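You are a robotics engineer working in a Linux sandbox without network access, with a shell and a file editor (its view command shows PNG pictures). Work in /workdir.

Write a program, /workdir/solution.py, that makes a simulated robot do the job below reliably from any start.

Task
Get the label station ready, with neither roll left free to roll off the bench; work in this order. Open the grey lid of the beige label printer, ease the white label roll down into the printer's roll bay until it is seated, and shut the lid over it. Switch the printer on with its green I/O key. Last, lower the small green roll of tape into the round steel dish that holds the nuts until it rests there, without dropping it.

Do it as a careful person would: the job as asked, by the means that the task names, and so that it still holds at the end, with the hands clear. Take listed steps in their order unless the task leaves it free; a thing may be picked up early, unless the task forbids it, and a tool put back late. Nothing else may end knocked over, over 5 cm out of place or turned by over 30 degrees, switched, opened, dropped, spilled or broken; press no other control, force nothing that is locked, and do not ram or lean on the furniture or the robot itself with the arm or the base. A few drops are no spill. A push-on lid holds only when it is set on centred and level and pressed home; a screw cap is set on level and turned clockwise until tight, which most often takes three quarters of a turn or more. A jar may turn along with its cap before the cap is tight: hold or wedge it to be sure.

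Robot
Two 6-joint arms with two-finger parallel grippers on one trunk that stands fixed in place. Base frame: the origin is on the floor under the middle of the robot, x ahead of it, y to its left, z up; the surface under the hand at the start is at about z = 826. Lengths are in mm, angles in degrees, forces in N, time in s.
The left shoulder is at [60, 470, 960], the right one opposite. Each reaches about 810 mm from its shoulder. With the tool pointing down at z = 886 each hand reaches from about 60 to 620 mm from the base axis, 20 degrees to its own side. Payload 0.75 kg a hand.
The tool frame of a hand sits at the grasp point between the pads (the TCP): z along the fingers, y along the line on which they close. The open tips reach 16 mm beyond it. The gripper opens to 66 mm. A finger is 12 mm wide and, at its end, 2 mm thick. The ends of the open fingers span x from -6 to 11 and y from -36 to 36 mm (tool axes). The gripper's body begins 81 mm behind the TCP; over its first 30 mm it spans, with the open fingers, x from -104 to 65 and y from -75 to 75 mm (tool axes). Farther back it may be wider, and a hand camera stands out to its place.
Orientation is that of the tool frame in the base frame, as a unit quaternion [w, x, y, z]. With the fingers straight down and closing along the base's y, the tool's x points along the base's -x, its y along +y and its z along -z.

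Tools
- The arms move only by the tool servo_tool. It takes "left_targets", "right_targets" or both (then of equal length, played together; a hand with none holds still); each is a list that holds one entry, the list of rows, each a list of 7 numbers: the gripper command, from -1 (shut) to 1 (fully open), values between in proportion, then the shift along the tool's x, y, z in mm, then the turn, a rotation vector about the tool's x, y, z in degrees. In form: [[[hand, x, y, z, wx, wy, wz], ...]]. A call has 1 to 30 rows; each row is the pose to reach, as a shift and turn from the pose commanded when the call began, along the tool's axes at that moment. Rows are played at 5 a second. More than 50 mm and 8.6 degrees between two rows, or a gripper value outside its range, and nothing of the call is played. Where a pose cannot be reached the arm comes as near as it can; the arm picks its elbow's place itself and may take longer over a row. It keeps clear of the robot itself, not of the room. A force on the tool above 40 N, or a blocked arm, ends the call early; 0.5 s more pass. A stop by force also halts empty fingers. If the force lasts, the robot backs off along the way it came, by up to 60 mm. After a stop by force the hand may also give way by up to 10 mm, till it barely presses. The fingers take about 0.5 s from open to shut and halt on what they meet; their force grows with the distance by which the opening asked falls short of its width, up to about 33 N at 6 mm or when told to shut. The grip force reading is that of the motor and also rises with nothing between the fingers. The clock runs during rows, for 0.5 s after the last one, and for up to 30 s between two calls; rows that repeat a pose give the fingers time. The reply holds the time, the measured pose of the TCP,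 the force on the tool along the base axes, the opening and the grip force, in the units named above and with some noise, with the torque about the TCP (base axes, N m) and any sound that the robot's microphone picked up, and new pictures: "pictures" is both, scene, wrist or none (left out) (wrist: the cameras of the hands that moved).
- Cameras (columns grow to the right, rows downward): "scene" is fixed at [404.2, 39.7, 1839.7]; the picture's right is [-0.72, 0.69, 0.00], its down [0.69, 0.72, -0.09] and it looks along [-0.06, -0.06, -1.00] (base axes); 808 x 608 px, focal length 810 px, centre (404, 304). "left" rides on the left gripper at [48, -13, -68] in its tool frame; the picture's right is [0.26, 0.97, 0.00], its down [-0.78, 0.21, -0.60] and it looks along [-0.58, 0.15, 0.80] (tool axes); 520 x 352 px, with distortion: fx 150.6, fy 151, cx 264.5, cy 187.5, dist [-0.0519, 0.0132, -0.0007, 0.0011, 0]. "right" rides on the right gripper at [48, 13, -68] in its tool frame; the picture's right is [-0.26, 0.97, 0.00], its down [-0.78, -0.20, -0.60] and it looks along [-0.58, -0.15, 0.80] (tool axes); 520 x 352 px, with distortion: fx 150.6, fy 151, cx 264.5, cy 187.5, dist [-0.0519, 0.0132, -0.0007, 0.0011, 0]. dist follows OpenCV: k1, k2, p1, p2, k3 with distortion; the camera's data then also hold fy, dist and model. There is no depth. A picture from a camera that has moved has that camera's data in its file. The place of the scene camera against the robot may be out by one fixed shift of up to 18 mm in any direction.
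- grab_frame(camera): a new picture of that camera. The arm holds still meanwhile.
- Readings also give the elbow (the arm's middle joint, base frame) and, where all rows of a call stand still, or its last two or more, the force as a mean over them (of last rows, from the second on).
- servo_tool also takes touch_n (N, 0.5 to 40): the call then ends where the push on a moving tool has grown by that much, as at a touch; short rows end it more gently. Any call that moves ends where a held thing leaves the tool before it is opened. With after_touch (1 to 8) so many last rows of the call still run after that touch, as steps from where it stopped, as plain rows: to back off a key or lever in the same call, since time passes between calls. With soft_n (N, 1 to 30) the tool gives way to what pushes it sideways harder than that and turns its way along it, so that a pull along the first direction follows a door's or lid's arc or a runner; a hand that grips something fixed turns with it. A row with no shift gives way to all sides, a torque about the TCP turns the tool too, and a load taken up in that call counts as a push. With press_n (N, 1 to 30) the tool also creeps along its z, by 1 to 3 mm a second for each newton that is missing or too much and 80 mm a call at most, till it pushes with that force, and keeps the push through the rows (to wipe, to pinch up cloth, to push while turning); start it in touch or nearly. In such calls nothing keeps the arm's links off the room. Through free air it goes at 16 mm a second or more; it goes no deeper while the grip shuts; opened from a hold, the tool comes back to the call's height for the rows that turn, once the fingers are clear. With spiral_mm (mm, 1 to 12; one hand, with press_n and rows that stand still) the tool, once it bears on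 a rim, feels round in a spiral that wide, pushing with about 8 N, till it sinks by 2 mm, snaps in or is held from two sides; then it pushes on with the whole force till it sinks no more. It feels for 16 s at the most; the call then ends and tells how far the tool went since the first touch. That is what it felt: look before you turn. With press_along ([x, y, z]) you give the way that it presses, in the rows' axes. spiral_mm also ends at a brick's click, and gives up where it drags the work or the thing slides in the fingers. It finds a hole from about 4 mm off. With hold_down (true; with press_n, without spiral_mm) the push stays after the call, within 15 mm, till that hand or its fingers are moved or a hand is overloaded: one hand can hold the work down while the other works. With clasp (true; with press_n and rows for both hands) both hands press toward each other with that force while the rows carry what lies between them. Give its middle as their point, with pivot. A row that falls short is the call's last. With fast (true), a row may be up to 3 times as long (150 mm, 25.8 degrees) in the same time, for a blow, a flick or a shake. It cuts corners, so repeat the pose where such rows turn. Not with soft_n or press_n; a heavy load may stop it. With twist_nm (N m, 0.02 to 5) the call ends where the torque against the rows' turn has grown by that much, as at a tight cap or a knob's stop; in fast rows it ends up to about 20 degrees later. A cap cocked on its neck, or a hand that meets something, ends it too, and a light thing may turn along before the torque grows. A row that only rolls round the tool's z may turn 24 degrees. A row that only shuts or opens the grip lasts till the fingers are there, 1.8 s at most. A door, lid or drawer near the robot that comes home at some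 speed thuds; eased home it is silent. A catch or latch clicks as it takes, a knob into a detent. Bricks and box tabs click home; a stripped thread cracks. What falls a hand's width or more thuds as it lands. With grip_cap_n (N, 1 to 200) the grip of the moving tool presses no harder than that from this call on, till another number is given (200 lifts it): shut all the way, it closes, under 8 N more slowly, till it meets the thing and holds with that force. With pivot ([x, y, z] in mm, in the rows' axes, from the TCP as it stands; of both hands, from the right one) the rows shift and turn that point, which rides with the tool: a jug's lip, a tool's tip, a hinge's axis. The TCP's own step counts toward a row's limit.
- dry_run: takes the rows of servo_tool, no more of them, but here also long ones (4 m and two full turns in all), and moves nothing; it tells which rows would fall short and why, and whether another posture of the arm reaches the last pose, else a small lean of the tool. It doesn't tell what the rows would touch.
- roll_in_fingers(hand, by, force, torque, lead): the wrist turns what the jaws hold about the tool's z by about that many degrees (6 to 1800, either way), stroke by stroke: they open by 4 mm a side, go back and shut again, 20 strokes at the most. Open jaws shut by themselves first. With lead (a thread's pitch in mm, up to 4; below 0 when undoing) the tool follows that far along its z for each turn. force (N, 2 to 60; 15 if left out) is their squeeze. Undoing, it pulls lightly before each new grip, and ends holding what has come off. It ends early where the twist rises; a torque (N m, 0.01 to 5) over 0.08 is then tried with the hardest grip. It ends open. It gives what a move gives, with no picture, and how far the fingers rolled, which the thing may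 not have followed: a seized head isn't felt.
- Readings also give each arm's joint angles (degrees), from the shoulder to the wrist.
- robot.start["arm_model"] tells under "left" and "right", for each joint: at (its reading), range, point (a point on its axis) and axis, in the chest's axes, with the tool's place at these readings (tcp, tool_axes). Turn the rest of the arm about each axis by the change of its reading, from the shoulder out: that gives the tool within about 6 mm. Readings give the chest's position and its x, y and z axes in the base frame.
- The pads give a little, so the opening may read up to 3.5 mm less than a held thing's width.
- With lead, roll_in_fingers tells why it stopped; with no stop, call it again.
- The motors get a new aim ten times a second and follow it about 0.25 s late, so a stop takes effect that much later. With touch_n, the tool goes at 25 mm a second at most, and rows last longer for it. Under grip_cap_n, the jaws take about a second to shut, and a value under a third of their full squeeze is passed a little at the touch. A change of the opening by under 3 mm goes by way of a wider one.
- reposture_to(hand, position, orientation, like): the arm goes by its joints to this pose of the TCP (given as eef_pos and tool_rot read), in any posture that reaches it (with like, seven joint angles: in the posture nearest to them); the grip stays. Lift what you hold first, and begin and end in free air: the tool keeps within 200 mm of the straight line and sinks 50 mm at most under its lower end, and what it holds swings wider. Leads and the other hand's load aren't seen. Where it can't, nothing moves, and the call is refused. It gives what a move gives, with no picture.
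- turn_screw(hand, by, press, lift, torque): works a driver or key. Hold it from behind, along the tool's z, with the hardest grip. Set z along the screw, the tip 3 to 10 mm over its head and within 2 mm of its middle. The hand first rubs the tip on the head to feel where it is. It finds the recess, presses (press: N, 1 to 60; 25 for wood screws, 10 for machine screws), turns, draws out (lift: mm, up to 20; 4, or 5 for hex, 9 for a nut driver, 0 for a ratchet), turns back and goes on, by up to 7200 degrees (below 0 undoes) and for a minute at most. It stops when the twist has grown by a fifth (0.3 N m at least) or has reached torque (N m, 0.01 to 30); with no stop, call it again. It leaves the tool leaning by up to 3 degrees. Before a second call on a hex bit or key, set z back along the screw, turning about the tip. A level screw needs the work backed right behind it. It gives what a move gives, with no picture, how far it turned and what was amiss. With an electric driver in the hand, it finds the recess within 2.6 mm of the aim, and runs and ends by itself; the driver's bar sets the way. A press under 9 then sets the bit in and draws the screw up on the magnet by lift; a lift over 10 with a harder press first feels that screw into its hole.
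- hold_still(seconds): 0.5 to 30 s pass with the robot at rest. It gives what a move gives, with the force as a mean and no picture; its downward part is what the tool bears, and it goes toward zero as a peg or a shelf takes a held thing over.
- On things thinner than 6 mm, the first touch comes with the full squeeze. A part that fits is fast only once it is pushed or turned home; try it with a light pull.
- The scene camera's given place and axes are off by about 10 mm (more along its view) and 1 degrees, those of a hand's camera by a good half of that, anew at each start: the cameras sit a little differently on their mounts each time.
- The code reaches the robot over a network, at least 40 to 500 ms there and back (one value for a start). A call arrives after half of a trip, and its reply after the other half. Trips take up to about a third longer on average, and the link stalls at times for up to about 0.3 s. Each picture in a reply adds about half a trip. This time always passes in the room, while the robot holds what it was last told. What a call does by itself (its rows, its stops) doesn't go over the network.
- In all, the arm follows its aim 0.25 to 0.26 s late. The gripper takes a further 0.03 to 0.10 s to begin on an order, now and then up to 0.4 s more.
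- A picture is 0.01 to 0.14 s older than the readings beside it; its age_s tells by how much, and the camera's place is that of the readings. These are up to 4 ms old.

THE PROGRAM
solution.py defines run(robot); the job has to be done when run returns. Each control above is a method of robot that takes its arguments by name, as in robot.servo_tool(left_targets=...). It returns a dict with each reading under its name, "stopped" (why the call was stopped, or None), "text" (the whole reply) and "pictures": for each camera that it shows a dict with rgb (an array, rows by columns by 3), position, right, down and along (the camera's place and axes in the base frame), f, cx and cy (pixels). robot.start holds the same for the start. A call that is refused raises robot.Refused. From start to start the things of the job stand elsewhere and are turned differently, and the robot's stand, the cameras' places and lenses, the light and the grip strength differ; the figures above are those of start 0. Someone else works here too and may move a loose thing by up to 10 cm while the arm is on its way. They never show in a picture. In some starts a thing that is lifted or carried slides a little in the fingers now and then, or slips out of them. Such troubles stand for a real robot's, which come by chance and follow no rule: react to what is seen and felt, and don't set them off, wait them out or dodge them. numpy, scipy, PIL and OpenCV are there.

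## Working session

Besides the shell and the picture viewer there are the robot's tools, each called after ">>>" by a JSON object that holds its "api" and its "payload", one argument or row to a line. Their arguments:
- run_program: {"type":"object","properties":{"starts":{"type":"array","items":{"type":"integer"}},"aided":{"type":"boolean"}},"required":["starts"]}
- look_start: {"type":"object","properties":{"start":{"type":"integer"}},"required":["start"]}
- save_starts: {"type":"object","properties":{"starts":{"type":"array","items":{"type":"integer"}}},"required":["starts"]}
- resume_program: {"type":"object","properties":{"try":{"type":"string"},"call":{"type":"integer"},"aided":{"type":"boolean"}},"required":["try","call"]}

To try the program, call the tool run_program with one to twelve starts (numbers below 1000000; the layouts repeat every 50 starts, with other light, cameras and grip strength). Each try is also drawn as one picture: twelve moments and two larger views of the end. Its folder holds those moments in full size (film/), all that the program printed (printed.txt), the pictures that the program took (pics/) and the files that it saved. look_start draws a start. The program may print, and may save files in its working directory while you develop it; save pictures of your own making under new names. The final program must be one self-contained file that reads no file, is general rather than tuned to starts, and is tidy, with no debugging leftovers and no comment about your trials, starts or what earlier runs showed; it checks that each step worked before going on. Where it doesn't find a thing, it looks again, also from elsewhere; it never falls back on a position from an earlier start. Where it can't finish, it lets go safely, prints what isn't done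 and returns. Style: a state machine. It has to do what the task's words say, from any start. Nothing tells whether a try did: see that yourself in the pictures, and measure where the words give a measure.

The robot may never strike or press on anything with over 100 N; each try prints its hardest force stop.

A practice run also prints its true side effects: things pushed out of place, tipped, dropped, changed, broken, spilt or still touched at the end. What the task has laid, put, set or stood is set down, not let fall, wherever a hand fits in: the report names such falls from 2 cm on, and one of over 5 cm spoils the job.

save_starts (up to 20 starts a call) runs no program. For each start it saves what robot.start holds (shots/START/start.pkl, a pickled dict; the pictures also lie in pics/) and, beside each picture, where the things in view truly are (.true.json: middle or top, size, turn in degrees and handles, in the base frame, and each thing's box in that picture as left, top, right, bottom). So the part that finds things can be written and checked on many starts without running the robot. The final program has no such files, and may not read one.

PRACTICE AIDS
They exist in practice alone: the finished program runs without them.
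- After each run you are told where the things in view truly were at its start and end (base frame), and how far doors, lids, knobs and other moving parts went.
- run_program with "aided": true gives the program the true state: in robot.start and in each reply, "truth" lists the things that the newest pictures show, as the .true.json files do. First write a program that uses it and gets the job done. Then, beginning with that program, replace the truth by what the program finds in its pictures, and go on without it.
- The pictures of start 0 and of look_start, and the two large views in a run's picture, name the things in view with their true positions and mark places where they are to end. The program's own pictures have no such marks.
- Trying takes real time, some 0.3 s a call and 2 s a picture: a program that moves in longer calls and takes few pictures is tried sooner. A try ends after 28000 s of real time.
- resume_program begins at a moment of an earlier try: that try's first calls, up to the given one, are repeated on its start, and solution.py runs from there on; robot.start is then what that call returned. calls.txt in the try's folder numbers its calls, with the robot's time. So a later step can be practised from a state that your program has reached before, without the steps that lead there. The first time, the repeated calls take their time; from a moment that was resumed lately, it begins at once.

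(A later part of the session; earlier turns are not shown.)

```bash
cd /workdir; cat src/45_find.py src/50_world.py src/60_paths.py
```

```text
# ---------------------------------------------------------------- finding the things in a picture

WORK_AREA = Block((-125, 350), (-520, 130), (-200, 200))
MAP_PITCH = 2.0
MAP = np.stack(np.meshgrid(np.arange(100, 760, MAP_PITCH), np.arange(-600, 450, MAP_PITCH), [0]), -1)[:, :, 0]


def top_view(view, z):
    """The picture redrawn as a map of the level z; black where it shows nothing."""
    pixels = view.project(MAP + z * UP)
    return view.sample(pixels) * view.shows(pixels)[..., None]


def blurred(image, mm):
    return cv2.GaussianBlur(image.astype(np.float32), (0, 0), mm / MAP_PITCH)


def peaks(score, z, count, apart):
    """The points of a map with the highest scores."""
    score, points = score.copy(), []
    for _ in range(count):
        points.append(MAP[np.unravel_index(score.argmax(), score.shape)] + z * UP)
        score[np.linalg.norm(MAP - points[-1] + z * UP, axis=-1) < apart] = -np.inf
    return points


def greenness(rgb):
    return rgb[..., 1] - np.maximum(rgb[..., 0], rgb[..., 2])


def best_of(fits, points, share):
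    """The pose of the best fit, if that is good."""
    fit = max(fits, key=lambda fit: fit.fitting / max(fit.tried, points))
    return fit.pose if fit.good(points, share) else None


def fit_standing(view, guess, span, model, *args, rise=3, swivel=5):
    """Fits a thing that stands level, within span of a guess and about at its height."""
    prior = near(guess, vec(span, span, rise), vec(0.4, 0.4, swivel))
    return search_fit([seen_from(view, model, *args)], guess, (span, span, rise), prior, tries=2)


def find_printer(view, lid_angle):
    """Tries each blue spot as the print key, with the greenest spot at the right distance as the power key."""
    colours = top_view(view, PANEL_Z)
    blue, green = (blurred(tint, 5) - blurred(tint, 14) for tint in (colours[..., 2] - colours[..., 0], greenness(colours)))
    fits = []
    for key in peaks(blue, PANEL_Z, 8, 20):
        apart = np.linalg.norm(MAP[..., :2] - key[:2], axis=-1) - np.linalg.norm(POWER_KEY - PRINT_KEY)
        other = peaks(np.where(np.abs(apart) < 7, green, -np.inf), PANEL_Z, 1, 0)[0]
        guess = Pose((key + other) / 2, rot_z(heading(other - key) - 90))
        fits.append(fit_standing(view, guess, 6, printer_edges, lid_angle, rise=12))
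    return best_of(fits, 40, 0.55)


def on_bench(roll):
    """A fitted pose of the label roll, set squarely on the bench."""
    if roll is None:
        return None
    if upright(roll):
        return Pose(vec(*roll.p[:2], BENCH_Z + ROLL_HALF), rot_y(90))
    return Pose(vec(*roll.p[:2], BENCH_Z + ROLL_RADIUS), rot_z(heading(roll.R[:, 0])))


def fit_roll(view, point, yaws, span):
    """Fits of the label roll near a point on the bench: lying at each of these yaws, and standing on end."""
    lying = [Pose(vec(*point[:2], BENCH_Z + ROLL_RADIUS), rot_z(yaw)) for yaw in yaws]
    standing = Pose(vec(*point[:2], BENCH_Z + ROLL_HALF), rot_y(90))
    return [fit_standing(view, guess, span, roll_edges, swivel=12) for guess in lying + [standing]]


def find_roll(view, printer):
    z = BENCH_Z + 1.4 * ROLL_RADIUS
    disc = cv2.getStructuringElement(cv2.MORPH_ELLIPSE, (25, 25))
    white = blurred(cv2.erode(top_view(view, z).min(-1), disc), 6) * (WORK_AREA.distance(printer.inv()(MAP + z * UP)) == 0)
    fits = [fit for point in peaks(white, z, 4, 70) for fit in fit_roll(view, point, range(0, 180, 20), 18)]
    return on_bench(best_of(fits, 35, 0.62))


def find_tape(view, z=BENCH_Z + TAPE_HALF):
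    green = greenness(top_view(view, z + TAPE_HALF)).clip(0, 40)
    guesses = peaks(blurred(green, 18), z, 3, 50)
    return best_of([fit_standing(view, Pose(point), 15, tape_edges) for point in guesses], 30, 0.5)


def find_dish(view):
    z = BENCH_Z + DISH_HEIGHT
    grey = np.log(top_view(view, z).mean(-1) + 20)
    radius = np.linalg.norm(lattice((84, 84, 0), MAP_PITCH), axis=1).reshape(85, 85) - DISH_RADIUS
    inside, outside = (radius > -6) & (radius < 0), (radius > 2) & (radius < 8)
    rim = cv2.filter2D(grey, -1, inside / inside.sum() - outside / outside.sum())
    guesses = [Pose(point + shift) for point in peaks(rim, z, 4, 30) for shift in lattice((4, 4, 0), 4)]
    return best_of([fit_edges([seen_from(view, dish_edges)], guess, near(guess, vec(9, 9, 4), 0.4), (5, 3, 2, 2))
                    for guess in guesses], 40, 0.65)


def find_lid_angle(view, printer, angles):
    """The angle at which the lid's edges best meet those in the picture, and how well (0 to 1)."""
    eye, scores = printer.inv()(view.pose.p), []
    for angle in angles:
        edges = lid_outline(eye, angle) + printer_edges(eye, angle)
        pixels, normals = edges.placed(printer).in_picture(view)
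        seen = view.shows(pixels)
        offset, height = find_steps(view, pixels, normals, edges.mix, 2)
        scores.append(np.sum(seen * np.exp(-offset ** 2 / 2) * height / (height + 8)) / max(seen.sum(), 30))
    return angles[np.argmax(scores)], max(scores)


def patch(view, pose, spans):
    """The colours of a level patch round the origin of a pose, as far as the picture shows it."""
    pixels = view.project(pose(lattice((*spans, 0), 1)))
    return view.sample(pixels)[view.shows(pixels)]


def as_bright_as_panel(view, printer, centre, spans):
    """Whether a patch of the printer's top is about as bright as the body in front of the keys."""
    part, panel = (patch(view, printer @ Pose(at), size) for at, size in ((centre, spans), (vec(-14, 0, -1), (1, 50))))
    return len(part) > 0 and len(panel) > 0 and np.median(part) > 0.68 * np.median(panel)


def lid_raised(view, printer):
    """Whether the light walls of the bay show, which a lowered lid covers."""
    return all(as_bright_as_panel(view, printer, vec(100, y, -1), (35, 2)) for y in (-54, 54))


def bay_filled(view, printer):
    return as_bright_as_panel(view, printer, vec(BAY_X, 0, 5), (15, 20))


def find_roll_in_bay(views, printer):
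    """The pose, in the printer's frame, of a roll that lies more or less across the bay."""
    targets = [(view, lambda pose, eye=view.pose.p: roll_in_bay_edges(pose.inv()(eye), pose.inv() @ printer)) for view in views]
    guesses = [printer @ SEATED.shifted(abs(tilt) * 0.7 * UP) @ Pose(R=rot_y(tilt)) for tilt in (0, -15, 15, -30, 30)]
    fits = [search_fit(targets, guess, (15, 9, 6), near(guess, 10, vec(6, 1, 6)), tries=2) for guess in guesses]
    roll = best_of(fits, 50, 0.5)
    return roll and printer.inv() @ roll


def tape_in_dish(view, dish):
    return fit_standing(view, Pose(dish(RESTING_TAPE)), 39, tape_edges, rise=6).good(30, 0.5)


def display_lit(view, printer):
    colours = patch(view, printer @ Pose([-1.5, 0, -0.7]), (5, 20))
    return np.sum((colours[:, 1] > 70) & (greenness(colours) > 15)) > 25

# ---------------------------------------------------------------- what stands on the bench

BENCH_EDGE = -115.0
BENCH = Block((-3000, 3000), (-3000, 3000), (0, BENCH_Z))


class World:
    """The things as last seen; None for one that has not been found or does not lie on the bench."""

    def __init__(self):
        self.printer = self.roll = self.tape = self.dish = None
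        self.lid_angle = 0.0

    def shapes(self, *without):
        """What the arms have to keep clear of."""
        if self.printer is None:
            return [Block((-3000, 3000), (-3000, 3000), (0, BENCH_Z + 200))]
        at = self.printer
        groups = {
            "bench": [BENCH],
            "printer": [Block((-20, 180), (-65, 65), (-77, 0), pose=at), Block((-56, 0), (-45, 45), (-77, -23), pose=at)],
            "lid": [Block(*zip(b.low, b.high), pose=at @ b.pose) for b in lid_blocks(self.lid_angle)],
            "behind": [Block((222, 900), (-900, 900), (-77, 110), pose=at)],
            "left corner": [Block((205, 900), (165, 900), (-77, 700), pose=at)],
            "right end": [Block((-130, 900), (-900, -428), (-77, 0), pose=at)],
            "dish": [Drum(self.dish.shifted(-UP * DISH_HEIGHT), DISH_RADIUS, DISH_HEIGHT)] if self.dish else [],
            "dish rim": [Drum(self.dish.shifted(-8 * UP), DISH_RADIUS, 8, DISH_RADIUS - 4)] if self.dish else [],
            "roll": [Drum(self.roll @ LYING, ROLL_RADIUS, ROLL_HALF)] if self.roll else [],
            "tape": [Drum(self.tape, TAPE_RADIUS, TAPE_HALF)] if self.tape else []}
        return [shape for name, group in groups.items() if name not in without for shape in group]

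# ---------------------------------------------------------------- paths of the hands


def camera_on(arm, target, axes, distance):
    """The tool pose with these axes whose camera has a target at this distance, just over the fingers."""
    return tool_at(target - distance * axes @ unit(vec(-0.15, 0, 1)), axes, arm.camera.p)


def vantage_points(arm, target, shapes):
    """Joint angles from which the hand's camera sees a target, each as unlike the ones before as can be."""
    poses = [camera_on(arm, target, pointing(arm.side * azimuth, dip, roll), distance)
             for azimuth in (10, 45, 80) for dip in (35, 55, 75) for roll in (-90, -30, 30, 90) for distance in (170, 210)]
    choice = [q for pose in poses for q in arm.postures(pose)
              if arm.margin([(pose, WIDE)], q, [BENCH]) > 12 and arm.clearance(q, WIDE, shapes) > 45]
    taken = []
    while choice:
        unlike = [min(np.abs(q - other).clip(0, 100).sum() for other in taken) if taken else -np.abs(q - arm.joints).sum()
                  for q in choice]
        taken.append(choice.pop(int(np.argmax(unlike))))
        yield taken[-1]


TAB_POINTS = vec(24, 0, 32) + lattice((8, 30, 3), 1)
TAB_SLACK, STAND_OFF = 11.0, 1.3


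def round_tab(printer, angle, bulge, off=0.0):
    """The left hand with a finger loosely on either side of the lid's tab, and its opening. The hand
    swings out by bulge in the middle of the arc; off (0 to 1 and more) draws it away from the tab."""
    lid = printer @ lid_pose(angle)
    z = printer.R @ pointing(-50 - bulge * np.sin(np.pi * max(angle, 0) / 105), 18 + 0.1 * angle)[:, 2]
    y = unit(np.cross(z, lid.R[:, 0]))
    pose = tool_at(lid([24, 6, 32]), np.column_stack([np.cross(y, z), y, z]))
    x, across, depth = (pose.inv()(lid(TAB_POINTS)) - vec(TIP_X, 0, TIP_Z)).T * vec(1, 1, -1)[:, None]
    across = across[(depth > 0) & (x < 7 + 0.21 * depth)]
    shift = y * (across.min() + across.max()) / 2 - 25 * off * (z + lid.R[:, 0])
    return pose.shifted(shift), np.ptp(across) + TAB_SLACK + 0.2 * angle * min(off, 1)


def lid_arc(printer, start, end, bulge, pitch=3):
    return [round_tab(printer, angle, bulge) for angle in np.linspace(start, end, int(abs(end - start) / pitch) + 2)]


CORE_DEPTH, PAD_HEIGHT = 18.0, 7.2


def lower_tip_at(arm, point, axes, gap):
    return tool_at(point, axes, vec(TIP_X - 1, arm.side * gap / 2, TIP_Z)), gap


def into_core(arm, roll, dip):
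    """From a stand-off to where the lower finger is in a lying roll's core and the upper one over it."""
    axes = roll.R @ pointing(0, dip, -90 * arm.side)
    slope = np.radians(dip) - TOE_IN
    stops = [(-55, 70), (-40, 46), (-20, 4), (0, 0), (CORE_DEPTH * np.cos(slope), -0.5 - CORE_DEPTH * np.sin(slope))]
    return [lower_tip_at(arm, roll([along - ROLL_HALF, 0, up]), axes, WIDE) for along, up in stops]


def closing_on_wall(arm, roll, dip):
    """The fingers close on the roll's wall, and follow it as it tilts over its far edge into line with them."""
    axes = roll.R @ pointing(0, dip, -90 * arm.side)
    edge, path = vec(ROLL_HALF, 0, -ROLL_RADIUS), []
    for tilt in np.linspace(0, dip, 5):
        slope = np.radians(dip - tilt) - TOE_IN
        tip = vec(CORE_DEPTH * np.cos(slope) - ROLL_HALF, 0, min(PAD_HEIGHT - CORE_DEPTH * np.sin(slope), 10))
        gap = (ROLL_RADIUS - tip[2]) / np.cos(np.radians(dip - tilt))
        path.append(lower_tip_at(arm, roll(edge + rot_y(tilt) @ (tip - edge)), axes, gap - (1 if tilt else -2)))
    return path


PINCH_GAP = 29.0
BAY_TILT, RIM_ROOM = 13.0, 1.0


def pinched_roll(arm):
    """Where a pinched roll should be in the tool frame: x along its axis, z towards the fingers."""
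    tip = vec(TIP_X - 1, arm.side * PINCH_GAP / 2, TIP_Z)
    axes = pointing(0, 0, -90 * arm.side).T
    return Pose(tip + axes @ vec(ROLL_HALF - CORE_DEPTH, 0, -8.7), axes)


def laying_down(arm, held, roll, dip):
    """The way to lay a held roll in this pose, to let go of it and to draw back."""
    closing = closing_on_wall(arm, roll.shifted(-UP), dip)
    path = [(closing[-1][0].shifted(30 * UP), PINCH_GAP)] + closing[::-1] + into_core(arm, roll, dip)[::-1]
    return [(pose @ pinched_roll(arm) @ held.inv(), gap) for pose, gap in path]


def on_rim(arm, pose, gap):
    """A pose in the printer's frame, moved up or down till its lower finger is just over the bay's side wall."""
    depth = np.arange(0, 70, 0.5)
    back = pose(np.vstack([np.column_stack([x, arm.side * (gap / 2 + 3.2 + 0.38 * depth), TIP_Z - depth])
                           for x in (7.8 + 0.23 * depth, -1.5 - 0.35 * depth)]))
    return pose.shifted(UP * (RIM_ROOM - back[np.abs(back[:, 1] + 56 * arm.side) < 9, 2].min()))


def into_bay(arm, held, lean):
    """In the printer's frame, the hand that holds the roll as deep in the bay as it can: crosswise, its far
    end tilted down, leaning round its axis."""
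    axes = rot_z(90 * arm.side) @ rot_y(BAY_TILT) @ turn([lean * arm.side, 0, 0])
    return on_rim(arm, Pose([BAY_X - 7, 3 * arm.side, 0], axes) @ held.inv(), PINCH_GAP)


def letting_down(arm, start):
    """In the printer's frame: the fingers open, and the lower one dips over the wall and draws out of the
    core, so that the roll slides down it."""
    tip = start(vec(TIP_X - 1, arm.side * PINCH_GAP / 2, TIP_Z))
    upright = pointing(90 * arm.side, 30, -90 * arm.side)
    stages = [(start.R, 0, PINCH_GAP), (start.R, 0, PINCH_GAP + 5)]
    stages += [(turn(share * rotvec(upright @ start.R.T)) @ start.R, 3 * share, PINCH_GAP + 5 + 22 * share)
               for share in (0.25, 0.5, 0.75, 1)]
    stages += [(pointing(90 * arm.side, dip, -90 * arm.side), drawn, WIDE)
               for dip, drawn in ((38, 5), (46, 8), (54, 12), (60, 16), (60, 20), (58, 27))]
    poses = [lower_tip_at(arm, vec(tip[0], tip[1] - drawn * arm.side, 0), axes, gap) for axes, drawn, gap in stages]
    return [(on_rim(arm, pose, gap), gap) for pose, gap in poses]


def onto_key(printer, axes):
    """Shut fingers over the power key, and on it with their lowest corner in its middle."""
    corner = vec(TIP_X, 0, TIP_Z) - 3 * np.r_[unit(axes[2, :2]), 0]
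    return [(tool_at(printer(POWER_KEY + height * UP), axes, corner), SHUT) for height in (40, 8, 0)]


TAPE_GAP, TAPE_WIDE = 16.5, 34.0
OVER_DISH = 48.0


def onto_tape(tape, axes, hand):
    """From a stand-off, one finger goes into the tape's hole and one beside it, and they close on its wall.
    hand is 1 where the tape's middle is to lie towards the tool's +y, else -1."""
    outward, ahead = -hand * axes[:, 1], axes[:, 2] * vec(1, 1, 0)
    stops = [(21, 85, TAPE_WIDE), (21, 50, TAPE_WIDE), (21, TAPE_HALF + 12, TAPE_WIDE), (21, -3, TAPE_WIDE), (22.3, -3, TAPE_GAP + 3)]
    return [(tool_at(tape.p + radius * outward + height * UP + 6 * ahead, axes), gap) for radius, height, gap in stops]
```

```bash
cd /workdir; cat src/65_plans.py src/70_eyes.py
```

```text
# ---------------------------------------------------------------- choosing how to do a step


def choose(plans, shapes, enough=12):
    """Takes the plan (cost, arm, path, details) with the best margin for its cost.
    Returns the joint angles to begin it with, and its details."""
    best = None
    for cost, arm, path, details in sorted(plans, key=lambda plan: plan[0]):
        if best and enough - cost <= best[0]:
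            break
        margin, joints = arm.rate(path, shapes)
        if margin > 2 and (not best or min(margin, enough) - cost > best[0]):
            best = min(margin, enough) - cost, joints, details
    if not best:
        raise Trouble("the hand cannot get there")
    return best[1:]


def plan_lid(world, arm, end):
    printer, start, plans = world.printer, world.lid_angle, []
    for bulge in range(-20, 35, 4):
        off_start, off_end = (round_tab(printer, angle, bulge, STAND_OFF) for angle in (start, end))
        plans.append((abs(bulge - 12) / 5, arm, [off_start, *lid_arc(printer, start, end, bulge, 8), off_end], bulge))
    return choose(plans, world.shapes("lid", "printer"))


def ways_in(roll, steepest):
    """The ways to pinch a roll: its pose with x leading into the core, and the hand's dip against that."""
    if upright(roll):
        return [(Pose(roll.p, rot_z(yaw) @ rot_y(90)), 0) for yaw in range(0, 360, 20)]
    return [(way, dip) for way in (roll, roll @ END_FOR_END) for dip in range(20, steepest + 1, 5)]


def pinching(arm, way, dip):
    return into_core(arm, way, dip) + closing_on_wall(arm, way, dip)[::2]


def suits(world, arm, roll, margin):
    """Whether this arm can pinch a roll in this pose with so much margin."""
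    return any(arm.rate(pinching(arm, *way), world.shapes("roll"))[0] > margin for way in ways_in(roll, 30))


def plan_pinch(world, arm):
    plans = [(dip / 5, arm, pinching(arm, way, dip), (way, dip)) for way, dip in ways_in(world.roll, 55)]
    return choose(plans, world.shapes("roll"))


def plan_handover(world, arm, held, taker):
    """A way to lay the held roll down close by, in a pose that suits the other arm."""
    now = arm.pose @ held
    spots = lattice((140, 140, 0), 35) + vec(*now.p[:2], BENCH_Z + ROLL_RADIUS)
    inside = world.printer.inv()(spots)[:, 0] - BENCH_EDGE
    room = np.min([shape.distance(spots) for shape in world.shapes("roll", "bench")], 0)
    costs = np.linalg.norm(spots - now.p, axis=1) + 2 * np.maximum(100 - inside, 0) + 2 * np.maximum(90 - room, 0)
    free = (inside > 60) & (room > 68)
    choice = [(cost + 1.5 * abs(yaw - heading(now.R[:, 0])), yaw, *spot)
              for yaw in range(-60, 165, 15) for cost, spot in zip(costs[free], spots[free])]
    for _, yaw, *spot in sorted(choice):
        roll = Pose(spot, rot_z(yaw))
        for dip in (20, 30) if suits(world, taker, roll, 13) else ():
            margin, joints = arm.rate(laying_down(arm, held, roll, dip), world.shapes("roll"))
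            if margin > 10:
                return joints, (roll, dip)
    raise Trouble("there is no room to lay the label roll down")


def plan_bay(world, arm, held):
    plans = []
    for lean in range(0, 41, 5):
        deepest = into_bay(arm, held, lean)
        path = [(deepest.shifted(75 * UP), PINCH_GAP)] + letting_down(arm, deepest)
        plans.append((lean / 10, arm, [(world.printer @ pose, gap) for pose, gap in path], lean))
    return choose(plans, world.shapes("printer", "roll"), 8)


def plan_key(world, arm):
    aims = [(azimuth, dip, roll) for azimuth in range(-80, 1, 20) for dip in (55, 65, 75, 85) for roll in (-90, 0, 90)]
    plans = [(abs(aim[1] - 75) / 10 + abs(aim[2]) / 90, arm, onto_key(world.printer, pointing(*aim)), pointing(*aim))
             for aim in aims]
    return choose(plans, world.shapes("printer"))


def plan_dish(world, arm, held):
    """The way to set the held tape level on the nuts."""
    plans = []
    for yaw in range(-180, 180, 15):
        pose = Pose(world.dish(RESTING_TAPE), rot_z(yaw)) @ held.inv()
        turning = np.linalg.norm(rotvec(pose.R @ arm.pose.R.T))
        plans.append((turning / 15, arm, [(pose.shifted(rise * UP), TAPE_WIDE) for rise in (OVER_DISH, 0)], yaw))
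    return choose(plans, world.shapes("dish", "tape"))


def plan_tape(world, arms):
    """A grip on the tape with which the hand also gets down into the dish."""
    plans, resting = [], Pose(world.dish(RESTING_TAPE))
    for arm, dip, hand in product(arms, range(85, 45, -5), (-1, 1)):
        grips = [pointing(arm.side * azimuth, dip) for azimuth in range(-30, 121, 15)]
        at_dish = max(arm.rate(onto_tape(resting, axes, hand)[2:], world.shapes("dish", "tape"))[0] for axes in grips)
        cost = (85 - dip) / 8 + max(12 - at_dish, 0) + 3 * (arm.side < 0)
        plans += [(cost + abs(heading(axes[:, 2]) - 40 * arm.side) / 30, arm, onto_tape(world.tape, axes, hand), (arm, axes, hand))
                  for axes in grips if at_dish > 3]
    return choose(plans, world.shapes("tape"))


# ---------------------------------------------------------------- looking about

LOOKOUTS = (vec(300, 60, 1120), vec(280, 260, 1100))


class Eyes:
    """Takes pictures, and finds the things in them."""

    def __init__(self, robot, arms, world):
        self.robot, self.arms, self.world = robot, arms, world
        self.scene_correction = Pose()
        for arm in arms:
            arm.calibrate(robot.start["pictures"][arm.name])

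    def scene(self):
        view = View(self.robot.grab_frame(camera="scene")["pictures"]["scene"])
        view.pose = self.scene_correction @ view.pose
        return view

    def views(self, first):
        """A view of the scene camera, a new one, and then the hands' views from over the bench."""
        yield first
        yield self.scene()
        for arm in self.arms:
            for place in LOOKOUTS:
                lookout = Pose(place * vec(1, -arm.side, 1), pointing(25 * arm.side, 70))
                arm.travel(arm.solve(lookout, arm.home), self.world.shapes())
                view = arm.look()
                arm.park(self.world.shapes())
                yield view

    def find(self, name, finder, first):
        for view in self.views(first):
            pose = finder(view)
            if pose:
                return pose
        raise Trouble(f"the {name} is not to be seen")

    def calibrate(self):
        """Each hand looks at the printer from several sides; that tells where it and the hands truly are."""
        world, sightings, guess = self.world, [], self.world.printer
        for arm in self.arms:
            found = 0
            for joints in islice(vantage_points(arm, world.printer([10, 0, 0]), world.shapes()), 8):
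                arm.travel(joints, world.shapes())
                span, pitch = (21, 3) if found > 1 else (45, 4)
                fit = search_fit([seen_from(arm.look(), printer_edges, world.lid_angle)], world.printer, (span,) * 3,
                                 near(world.printer, span, 4), pitch)
                if fit.good(60, 0.6):
                    sightings.append((arm, arm.readings, arm.pose.inv() @ fit.pose, fit.firmness))
                    world.printer = calibrate_arms(self.arms, sightings, guess)
                    found += 1
                if found == 4:
                    break
            arm.park(world.shapes())
            if found < 3:
                raise Trouble(f"the {arm.name} hand's camera does not make out the printer")
        view = self.scene()
        seen = find_printer(view, world.lid_angle)
        if seen:
            self.scene_correction = world.printer @ seen.inv() @ self.scene_correction


def printer_near(view, known, lid_angle):
    """The printer's pose as a hand's view has it."""
    fit = search_fit([seen_from(view, printer_edges, lid_angle)], known, (9, 9, 9), near(known, 2, 0.4), tries=2)
    return fit.pose if fit.good(30, 0.5) else known


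def lid_from_above(view, printer, known):
    """The lid's angle in the scene camera's view; the known one as long as the view agrees with it."""
    angles = np.arange(40, LID_STOP, 2) if lid_raised(view, printer) else np.arange(0, 40, 2)
    angle, score = find_lid_angle(view, printer, angles)
    if angles[0] <= known <= angles[-1] + 2 and find_lid_angle(view, printer, known + vec(-4, -2, 0).clip(-known))[1] > score - 0.03:
        return known
    return angle


def lid_near(view, printer, expected):
    return find_lid_angle(view, printer, np.arange(max(expected - 12, 0), min(expected + 12, LID_STOP) + 1))[0]


def roll_near(view, known):
    """The label roll on the bench near its known pose, with x the way that it was; None if it is not there."""
    roll = best_of([fit_standing(view, known, 6, roll_edges, swivel=3)], 25, 0.8)
    roll = on_bench(roll or best_of(fit_roll(view, known.p, heading(known.R[:, 0]) + vec(0, 45, 90, 135), 24), 25, 0.55))
    if roll and upright(roll) and upright(known):
        return Pose(roll.p, known.R)
    return roll @ END_FOR_END if roll and roll.R[:, 0] @ known.R[:, 0] < 0 else roll


def tape_near(view, known):
    tape = best_of([fit_standing(view, known, 24, tape_edges)], 25, 0.55)
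    return tape and Pose(vec(*tape.p[:2], (tape.p[2] + BENCH_Z + TAPE_HALF) / 2))


def held_near(arm, view, held, model, *args):
    """Where a held thing now is in the tool frame."""
    known = arm.pose @ held
    guesses = [known] + [arm.pose @ Pose(R=rot_y(swing)) @ held for swing in (-20, 20)]
    fits = [search_fit([seen_from(view, model, *args)], guess, (9, 9, 9), near(guess, 6, 8), tries=3) for guess in guesses]
    pose = best_of(fits[:1], 25, 0.8) or best_of(fits, 20, 0.5)
    return arm.pose.inv() @ pose if pose else held


def differ(a, b, mm, degrees=180.0):
    step = a.step_to(b)
    return np.linalg.norm(step[:3]) > mm or np.linalg.norm(step[3:]) > degrees
```

```bash
cd /workdir; cat src/80_job.py src/90_run.py; cat dev/full.py dev/mk.sh dev/ed.py dev/L.py dev/t1.py
```

```text
# ---------------------------------------------------------------- the job

LID_OPEN, LID_ENOUGH, LID_SHUT, LID_PRESSED = 94.0, 78.0, 2.0, -3.0
VISITS, REVIEWS = 10, 50
STEPS = ("open the lid", "seat the label roll", "shut the lid", "switch the printer on", "lay the tape in the dish")


class Job:
    """The state machine. Each state is a method that returns the next one; after each step, review
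    looks at the bench and finds from what it sees which step is due."""

    def __init__(self, robot):
        self.robot, self.world = robot, World()
        self.left, self.right = self.arms = [Arm(robot, name) for name in ("left", "right")]
        self.eyes = Eyes(robot, self.arms, self.world)
        self.done, self.calibrated, self.loaded = 0, False, False
        # While a thing is carried: by which arm, its pose in the tool frame, the way to put it back
        # where it came from, and the state that sets it down.
        self.carrier = self.held = self.way_back = self.onward = None

    def run(self):
        state, visits = self.find_station, Counter()
        while state:
            visits[state] += 1
            if visits[state] > (REVIEWS if state in (self.review, self.recover) else VISITS):
                state = self.give_up
            try:
                state = state()
            except (Trouble, self.robot.Refused) as trouble:
                print(f"{state.__name__}: {trouble}")
                state = self.recover

    # ------------------------------------------------ looking

    def overview(self):
        """Parks the arms and notes where the scene camera has the loose things."""
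        world = self.world
        for arm in self.arms:
            arm.park(world.shapes())
        view = self.eyes.scene()
        world.printer = world.printer or self.eyes.find("printer", lambda v: find_printer(v, world.lid_angle), view)
        world.dish, world.tape = find_dish(view) or world.dish, find_tape(view)
        world.roll = None if self.loaded else find_roll(view, world.printer)
        return view

    def find_station(self):
        self.overview()
        self.eyes.calibrate()
        self.calibrated = True
        return self.review

    def review(self):
        world, find, view = self.world, self.eyes.find, self.overview()
        world.lid_angle = lid_from_above(view, world.printer, world.lid_angle)
        if not self.loaded:
            self.done = int(world.lid_angle >= LID_ENOUGH)
            if not self.done:
                return self.open_lid
            if bay_filled(view, world.printer):
                world.roll = None
                return self.check_bay
            world.roll = world.roll or find("label roll", lambda v: find_roll(v, world.printer), view)
            return self.fetch_roll
        self.done = 2
        if world.lid_angle > LID_SHUT:
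            return self.shut_lid
        self.done = 3
        if not display_lit(view, world.printer):
            return self.switch_on
        self.done = 4
        world.dish = find("dish", find_dish, view)
        if not tape_in_dish(view, world.dish):
            world.tape = world.tape or find("tape", find_tape, view)
            return self.fetch_tape
        print("The label station is ready.")
        return None

    # ------------------------------------------------ the lid

    def swing_lid(self, end):
        world, arm = self.world, self.left
        joints, bulge = plan_lid(world, arm, end)
        arm.grip(round_tab(world.printer, world.lid_angle, bulge, STAND_OFF)[1], wait=1)
        arm.travel(joints, world.shapes())
        view = arm.look()
        printer = printer_near(view, world.printer, world.lid_angle)
        start = lid_near(view, printer, world.lid_angle)
        arm.go(round_tab(printer, start, bulge, STAND_OFF), round_tab(printer, start, bulge), pace=8)
        arm.settle(round_tab(printer, start, bulge)[0])
        arm.work(lid_arc(printer, start, end, bulge)[1:], pace=12)
        arm.work([round_tab(printer, max(end, 0), bulge, off) for off in (0, STAND_OFF)], pace=12)
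        world.lid_angle = max(end - 2, 0)
        return self.review

    def open_lid(self):
        return self.swing_lid(LID_OPEN)

    def shut_lid(self):
        return self.swing_lid(LID_PRESSED)

    # ------------------------------------------------ carrying

    def close_in(self, arm, known, see, way):
        """Brings the hand up to a thing along the first three stops of its way in, with a look at each.
        Returns where the thing was last seen, and whether the hand has got there."""
        for stage in range(3):
            arm.follow(way(known)[stage], pace=12, free=False, touch_n=12)
            seen = see(arm.look(), known)
            if not seen or differ(seen, known, 8, 10):
                print("A thing is not where it was; looking again.")
                arm.go(way(known)[0], pace=12, free=False)
                return seen, False
            known = seen
        arm.settle(way(known)[2][0])
        return known, True

    def lift(self, arm, gaps, way_back):
        """Shuts the fingers and lifts the thing a little. gaps is the range that tells of a proper hold."""
        arm.grip(SHUT)
        if not gaps[0] < arm.gap < gaps[1]:
            arm.opening = arm.gap
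            arm.work(way_back, pace=6)
            raise Trouble("the fingers did not take hold")
        raised = arm.pose.shifted(25 * UP)
        self.carrier, self.way_back = arm, (arm.solve(raised, arm.joints), way_back)
        arm.load = np.array([[*self.held.p, 45]])
        arm.go(raised, pace=8, free=False)

    def see_load(self, model, *args):
        """Checks that the load is still held, and sees how; returns the view with the load masked."""
        arm = self.carrier
        if not arm.holding:
            raise Trouble("the load has slipped out of the fingers")
        view = arm.look()
        self.held = held_near(arm, view, self.held, model, *args)
        return view

    def let_go(self, path, pace):
        arm = self.carrier
        arm.opening = arm.gap - 4
        arm.load = NO_LOAD
        arm.work(path, pace)

    # ------------------------------------------------ the label roll

    def fetch_roll(self):
        world = self.world
        arm = self.left if suits(world, self.left, world.roll, 9) else self.right
        (self.right if arm is self.left else self.left).park(world.shapes())
        joints, (roll, dip) = plan_pinch(world, arm)
        arm.grip(WIDE, wait=1)
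        arm.travel(joints, world.shapes())
        roll, there = self.close_in(arm, roll, roll_near, lambda pose: into_core(arm, pose, dip))
        world.roll = roll
        if not there:
            return self.fetch_roll if roll else self.review
        entry = into_core(arm, roll, dip)
        arm.go(*entry[3:], pace=5, free=False)
        closing = closing_on_wall(arm, roll, dip)
        arm.work(closing, pace=5)
        self.held, self.onward = pinched_roll(arm), self.seat_roll if arm is self.left else self.lay_roll
        self.lift(arm, (PINCH_GAP - 6, PINCH_GAP + 5), (entry + closing)[::-1])
        world.roll = None
        self.see_load(roll_edges, ANY)
        return self.onward

    def lay_roll(self):
        """Lays the held roll on the bench, turned so that the left hand can take it."""
        world, arm = self.world, self.carrier
        joints, (roll, dip) = plan_handover(world, arm, self.held, self.left)
        arm.travel(joints, world.shapes())
        self.see_load(roll_edges, ANY)
        path = laying_down(arm, self.held, roll, dip)
        arm.go(path[0][0], path[1][0], pace=6, free=False)
        world.roll = roll
        self.let_go(path[1:], pace=5)
        return self.review

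    def seat_roll(self):
        world, arm = self.world, self.left
        joints, lean = plan_bay(world, arm, self.held)
        arm.travel(joints, world.shapes())
        view = self.see_load(roll_edges, ANY)
        view.hide(Drum(arm.pose @ self.held @ LYING, ROLL_RADIUS, ROLL_HALF).corners(), 3)
        printer = printer_near(view, world.printer, world.lid_angle)
        deepest = into_bay(arm, self.held, lean)
        over = printer @ deepest.shifted(50 * UP)
        arm.go(over, pace=10)
        arm.settle(over)
        arm.go(printer @ deepest, pace=5, free=False)
        if differ(arm.pose, printer @ deepest, 9):
            raise Trouble("the label roll does not go down into the bay")
        path = [(printer @ pose, gap) for pose, gap in letting_down(arm, deepest)[1:]]
        self.let_go(path + [(path[-1][0].shifted(printer.R @ vec(0, 20, 40)), WIDE)], pace=4)
        return self.check_bay

    def check_bay(self):
        world, arm, views = self.world, self.left, []
        for joints in islice(vantage_points(arm, world.printer([BAY_X, 0, 0]), world.shapes()), 4):
            arm.travel(joints, world.shapes())
            views.append(arm.look())
            views[-1].pose = world.printer @ printer_near(views[-1], world.printer, world.lid_angle).inv() @ views[-1].pose
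            roll = find_roll_in_bay(views, world.printer) if len(views) > 1 else None
            if roll:
                self.loaded = roll.p[2] < SEATED.p[2] + 4.5 and abs(roll.R[2, 0]) < 0.13 and abs(roll.R[0, 0]) < 0.3
                break
        return self.review

    # ------------------------------------------------ the power key

    def switch_on(self):
        world, arm = self.world, self.left
        joints, axes = plan_key(world, arm)
        arm.grip(SHUT, wait=1)
        arm.travel(joints, world.shapes())
        view = arm.look()
        printer = printer_near(view, world.printer, 0)
        if display_lit(view, printer):
            return self.review
        over, close, touching = (pose for pose, _ in onto_key(printer, axes))
        arm.go(close, pace=8)
        arm.settle(close, within=1)
        clicks = arm.clicks
        for depth in (2, 4, 7, 10):
            if arm.clicks == clicks:
                arm.go(touching.shifted(-depth * UP), pace=4, free=False)
        arm.go(close, over, pace=8, free=False)
        return self.review

    # ------------------------------------------------ the tape

    def fetch_tape(self):
        world = self.world
        joints, (arm, axes, hand) = plan_tape(world, self.arms)
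        arm.grip(TAPE_WIDE, wait=1)
        arm.travel(joints, world.shapes())
        tape, there = self.close_in(arm, world.tape, tape_near, lambda pose: onto_tape(pose, axes, hand))
        world.tape = tape
        if not there:
            return self.fetch_tape if tape else self.review
        path = onto_tape(tape, axes, hand)
        arm.work(path[3:], pace=5)
        self.held, self.onward = arm.pose.inv() @ tape, self.set_tape
        self.lift(arm, (TAPE_GAP - 7, TAPE_GAP + 3), path[::-1])
        world.tape = None
        self.see_load(tape_edges)
        return self.onward

    def set_tape(self):
        world, arm = self.world, self.carrier
        joints, yaw = plan_dish(world, arm, self.held)
        arm.travel(joints, world.shapes())
        view = self.see_load(tape_edges)
        view.hide(Drum(arm.pose @ self.held, TAPE_RADIUS, TAPE_HALF).corners(), 3)
        dish = best_of([fit_standing(view, world.dish, 15, dish_edges)], 20, 0.6)
        if not dish:
            print("The dish is not where it was.")
            arm.travel(self.way_back[0], world.shapes())
            world.dish = find_dish(self.eyes.scene()) or find_dish(arm.look()) or world.dish
            return self.set_tape
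        world.dish = Pose(vec(*dish.p[:2], (dish.p[2] + BENCH_Z + DISH_HEIGHT) / 2))
        resting = Pose(world.dish(RESTING_TAPE), rot_z(yaw)) @ self.held.inv()
        arm.go(resting.shifted(10 * UP), pace=10)
        arm.settle(resting.shifted(10 * UP))
        arm.go(resting.shifted(-2 * UP), pace=4, free=False)
        clear = resting.shifted(1.5 * np.sign(self.held.p[1]) * resting.R[:, 1])
        self.let_go([(clear.shifted(rise * UP), TAPE_GAP + 10) for rise in (0, 20, 60)], pace=5)
        return self.review

    # ------------------------------------------------ when something goes wrong

    def draw_back(self, arm):
        """Takes an empty hand back the way that it points, and up, if it is close to anything."""
        arm.load = NO_LOAD
        for step in (-40 * arm.pose.R[:, 2] + 10 * UP, 40 * UP):
            if arm.clearance(arm.joints, arm.gap, self.world.shapes()) < 20:
                with suppress(Trouble, self.robot.Refused):
                    arm.follow(arm.pose.shifted(step), pace=8, free=False)

    def recover(self):
        for arm in self.arms:
            arm.read(self.robot.hold_still(seconds=0.5))
            if arm.holding:
                if arm.clearance(arm.joints, arm.gap, self.world.shapes(), arm.load) < 10:
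                    arm.follow(arm.pose.shifted(40 * UP), pace=8, free=False)
                return self.onward
            self.draw_back(arm)
        return self.review if self.calibrated else self.find_station

    def give_up(self):
        for arm in self.arms:
            with suppress(Trouble, self.robot.Refused):
                if arm.holding:
                    joints, path = self.way_back
                    arm.travel(joints, self.world.shapes())
                    arm.follow(path[0][0], pace=6, free=False)
                    self.let_go(path, pace=5)
                self.draw_back(arm)
                arm.park(self.world.shapes())
        print("Not done: " + "; ".join(STEPS[self.done:]) + ".")


def run(robot):
    Job(robot).run()
# full run with diagnostics (truth only for logging)
OUT=open('diag.txt','w')
def say(*a): print(*a,file=OUT,flush=True)
_print=print
def print(*a,**k):
    if 'file' in k: return _print(*a,**k)
    _print(*a,file=OUT,flush=True)
    if not str(a[0]).startswith('   ['): _print(str(a[0])[:110])
def tr(name):
    t=T.get(name); return None if t is None else np.array(t['centre'])
def status():
    if not T: return ''
    o=f"lid {lid()}"
    if 'label roll' in T: o+=' '+rel_roll()
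    if 'insulating tape' in T: t=T['insulating tape']; o+=f" tape {t['centre']} {t['tilt']}"
    return o
SEQ=[]
def wrap_state(n):
    f=getattr(Job,n)
    def g(self):
        say(f'== {n} [{len(LOG)-1}] t{self.robot.t:.0f}',status()); SEQ.append(n); return f(self)
    g.__name__=n; setattr(Job,n,g)
for n in 'find_station review open_lid shut_lid fetch_roll lay_roll seat_roll check_bay switch_on fetch_tape set_tape recover give_up'.split(): wrap_state(n)
_best_of=best_of; LAST=[None]
def best_of(fits,p,sh):
    f=max(fits,key=lambda x:x.fitting/max(x.tried,p)); LAST[0]=f; return _best_of(fits,p,sh)
def fs(): f=LAST[0]; return f'{f.fitting}/{f.tried}'
def wrapf(n,after):
    f=globals()[n]
    def g(*a,**k):
        r=f(*a,**k)
        try: after(r,*a,**k)
        except Exception as e: say('diag error',n,repr(e))
        return r
    globals()[n]=g
def rerr(p): return '' if p is None or 'label roll' not in T else roll_err(p)
def terr(p): return '' if p is None or 'insulating tape' not in T else p.p-tr('insulating tape')
wrapf('roll_near',lambda r,v,k:(say('  roll_near',fs(),r and k.step_to(r),'err',rerr(r)),snap('roll',v,(LAST[0].pose,roll_edges))))
wrapf('tape_near',lambda r,v,k:(say('  tape_near',fs(),r and k.step_to(r),'err',terr(r)),snap('tape',v,(LAST[0].pose,tape_edges))))
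wrapf('held_near',lambda r,a,v,h,m,*x:(say('  held',fs(),'change',h.step_to(r),'err',rerr(a.pose@r) if m is roll_edges else terr(a.pose@r),'gap',a.gap),snap('held',v,(a.pose@r,m))))
wrapf('find_roll',lambda r,v,p:say('  find_roll',fs(),r and r.p,rerr(r)))
wrapf('find_tape',lambda r,v:say('  find_tape',fs(),r and r.p,terr(r)))
wrapf('find_dish',lambda r,v:say('  find_dish',fs(),r and r.p))
wrapf('find_lid_angle',lambda r,v,p,a:say('  lid',r[0],round(r[1],2),'true',lid() if T else ''))
wrapf('printer_near',lambda r,v,k,l:say('  printer_near',k.step_to(r),'err',true_printer().step_to(r) if T else ''))
wrapf('find_roll_in_bay',lambda r,v,p:(say('  in bay',fs(),r and r.p,r and r.R[:,0]*57.3,status()),[snap(f'bay{i}',x,(LAST[0].pose,roll_edges)) for i,x in enumerate(v)]))
wrapf('display_lit',lambda r,v,p:say('  lit',r,int(np.sum(((c:=patch(v,p@Pose([-1.5,0,-.7]),(5,20)))[:,1]>70)&(greenness(c)>15)))))
wrapf('as_bright_as_panel',lambda r,v,p,c,sp:say('  bright',c,round(float(np.median(patch(v,p@Pose(c),sp))/np.median(patch(v,p@Pose([-14,0,-1]),(1,50)))),2)))
wrapf('tape_in_dish',lambda r,v,d:say('  tape in dish',r))
wrapf('plan_pinch',lambda r,w,a:say('  pinch',a.name,'az',round(heading(r[1][0].R[:,0])),'dip',r[1][1],r[0]))
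_work=Arm.work
def work(self,path,pace):
    _work(self,path,pace); say(f'  work [{len(LOG)-1}] miss',path[-1][0].step_to(self.pose),'gap',self.gap,status())
Arm.work=work
def run(robot):
    robot=Spy(robot); t=time.process_time()
    try: Job(robot).run()
    finally:
        say('END',status()); save(); _print(' '.join(s for s in SEQ if s!='review'),f'cpu {time.process_time()-t:.0f}')
#!/bin/sh
cd /workdir; cat src/[0-8]*.py dev/H.py dev/S.py "$@" > solution.py; python3 -c "import solution"
def sub(f,old,new,count=1):
    p='/workdir/src/'+f+'.py'; s=open(p).read()
    assert old in s, (f,old[:60]); open(p,'w').write(s.replace(old,new) if count==0 else s.replace(old,new,count))
def cut(f,a,b,new):
    p='/workdir/src/'+f+'.py'; s=open(p).read(); i=s.index(a); j=len(s) if b is None else s.index(b,i)
    open(p,'w').write(s[:i]+new+s[j:])
import glob,pickle,json,sys
for _f in sorted(glob.glob('/workdir/src/[0-8]*.py')): exec(compile(open(_f).read(),_f,'exec'))
np.set_printoptions(precision=2,suppress=True,linewidth=200)
def q2R(q): return Rotation.from_quat([q[1],q[2],q[3],q[0]]).as_matrix()
def truth(s):
    T={}
    for c in ['left','right','scene']:
        for t in json.load(open(f'/workdir/shots/{s}/pics/000_{c}.true.json'))['things']: T[t['name']]=t
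    return T
def start(s): return pickle.load(open(f'/workdir/shots/{s}/start.pkl','rb'))
def toolpose(r,h): return Pose(r[h+'_eef_pos'],q2R(r[h+'_tool_rot']))
def draw(view,edges=None,s=2,gamma=.75,col=(0,0,255),label=None,box=None):
    o=(255*(view.rgb[:,:,::-1]/255.)**gamma).astype(np.uint8)
    o[view.hidden>0]=(o[view.hidden>0]*[1,.7,.7]).astype(np.uint8)
    x0,y0,x1,y1=box or (0,0,o.shape[1],o.shape[0])
    o=cv2.warpAffine(o,np.array([[s,0,(.5-x0)*s-.5],[0,s,(.5-y0)*s-.5]]),(int((x1-x0)*s),int((y1-y0)*s)),flags=cv2.INTER_CUBIC)
    for e,c in zip(edges if isinstance(edges,list) else [edges],[col,(0,255,0),(255,0,255),(255,255,0)]):
        if e is None or not len(e): continue
        for p in (view.project(e.points if isinstance(e,Edges) else e)+.5-[x0,y0])*s-.5:
            if np.all(np.abs(p)<5000): cv2.circle(o,tuple(np.round(p*8).astype(int)),8,c,-1,cv2.LINE_AA,3)
    if label is not None: cv2.putText(o,str(label),(5,16),0,.5,(0,255,255),1)
    return o
def sheet(ims,cols,f='/workdir/dev/c.jpg'):
    h=max(i.shape[0] for i in ims); w=max(i.shape[1] for i in ims)
    ims=[cv2.copyMakeBorder(i,0,h-i.shape[0],0,w-i.shape[1],0) for i in ims]
    while len(ims)%cols: ims.append(ims[0]*0)
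    cv2.imwrite(f,np.vstack([np.hstack(ims[i:i+cols]) for i in range(0,len(ims),cols)]))
def tview(r,h):
    v=View(r['pictures'][h]); v.pose=toolpose(r,h).inv()@v.pose; return v
def wview(r,h,mount):
    v=tview(r,h); t=toolpose(r,h); v.pose=t@mount@v.pose
    for hull in finger_hulls(r[h+'_finger_gap']): v.hide(t(hull),3)
    return v
class Replay:
    """feeds logged replies to Arm objects"""
    def __init__(s,run):
        s.log=pickle.load(open(f'/workdir/runs/{run}/log.pkl','rb')); s.start=s.log[0][2]
        s.arms={h:Arm(s,h) for h in('left','right')}
        for h,a in s.arms.items(): a.calibrate(s.start['pictures'][h])
        s.T={}
    def grab_frame(s,camera): return s.cur
    def __iter__(s):
        for i,(n,kw,r) in enumerate(s.log):
            s.cur=r
            for k in r.get('truth') or []: s.T[k['name']]=k
            if 'left_eef_pos' in r:
                for h,a in s.arms.items():
                    before=a.joints; a.read(r); a.moved=np.where(np.abs(a.joints-before)>.2,np.sign(a.joints-before),getattr(a,'moved',np.zeros(6)))
                    if n=='reposture_to' and kw['hand']==h: a.command=Pose(kw['position'],q2R(kw['orientation']))
                    elif n=='servo_tool' and h+'_targets' in kw:
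                        row=kw[h+'_targets'][0][-1]; a.command=a.command@Pose(row[1:4],turn(row[4:]))
                        if r['stopped']: a.command=a.read_pose
            yield i,n,kw,r
    def printer(s): return Pose(np.array(s.T['printer lid']['pivot'])-HINGE)
exec(open('dev/L.py').read())
import time
class Rb: 
    def __init__(s,k): s.start=start(k)
def world(s):
    T=truth(s); w=World(); w.printer=Pose(np.array(T['printer lid']['pivot'])-HINGE)
    t=T['label roll']; w.roll=Pose(t['centre'],rot_z(t['yaw'])); w.tape=Pose(T['insulating tape']['centre']); w.dish=Pose(T['parts dish']['top']).shifted(28*UP); return w
if __name__=='__main__':
  for s in (0,1,2,6,9,11,12,17):
    rb=Rb(s); L,R=Arm(rb,'left'),Arm(rb,'right'); w=world(s)
    for a in (L,R):
        t=time.time(); a.readings=a.home; out=[]
        for q,_ in zip(vantage_points(a,w.printer([10,0,0]),w.shapes()),range(4)):
            out.append(len(a.route(q,w.shapes()))); a.readings=q
        print(s,a.name,out,round(time.time()-t,1),end=' | ')
    print(w.printer.p)
    for b in (-20,-10,0,10,20,30):
        path=[round_tab(w.printer,0,b,60)]+[round_tab(w.printer,t,b) for t in range(0,97,6)]+[round_tab(w.printer,96,b,60)]
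        m=[L.margin(path,q,w.shapes('lid','printer')) for q in L.postures(path[0][0])]
        print('   ',b,np.round(m),end='')
    print()
```

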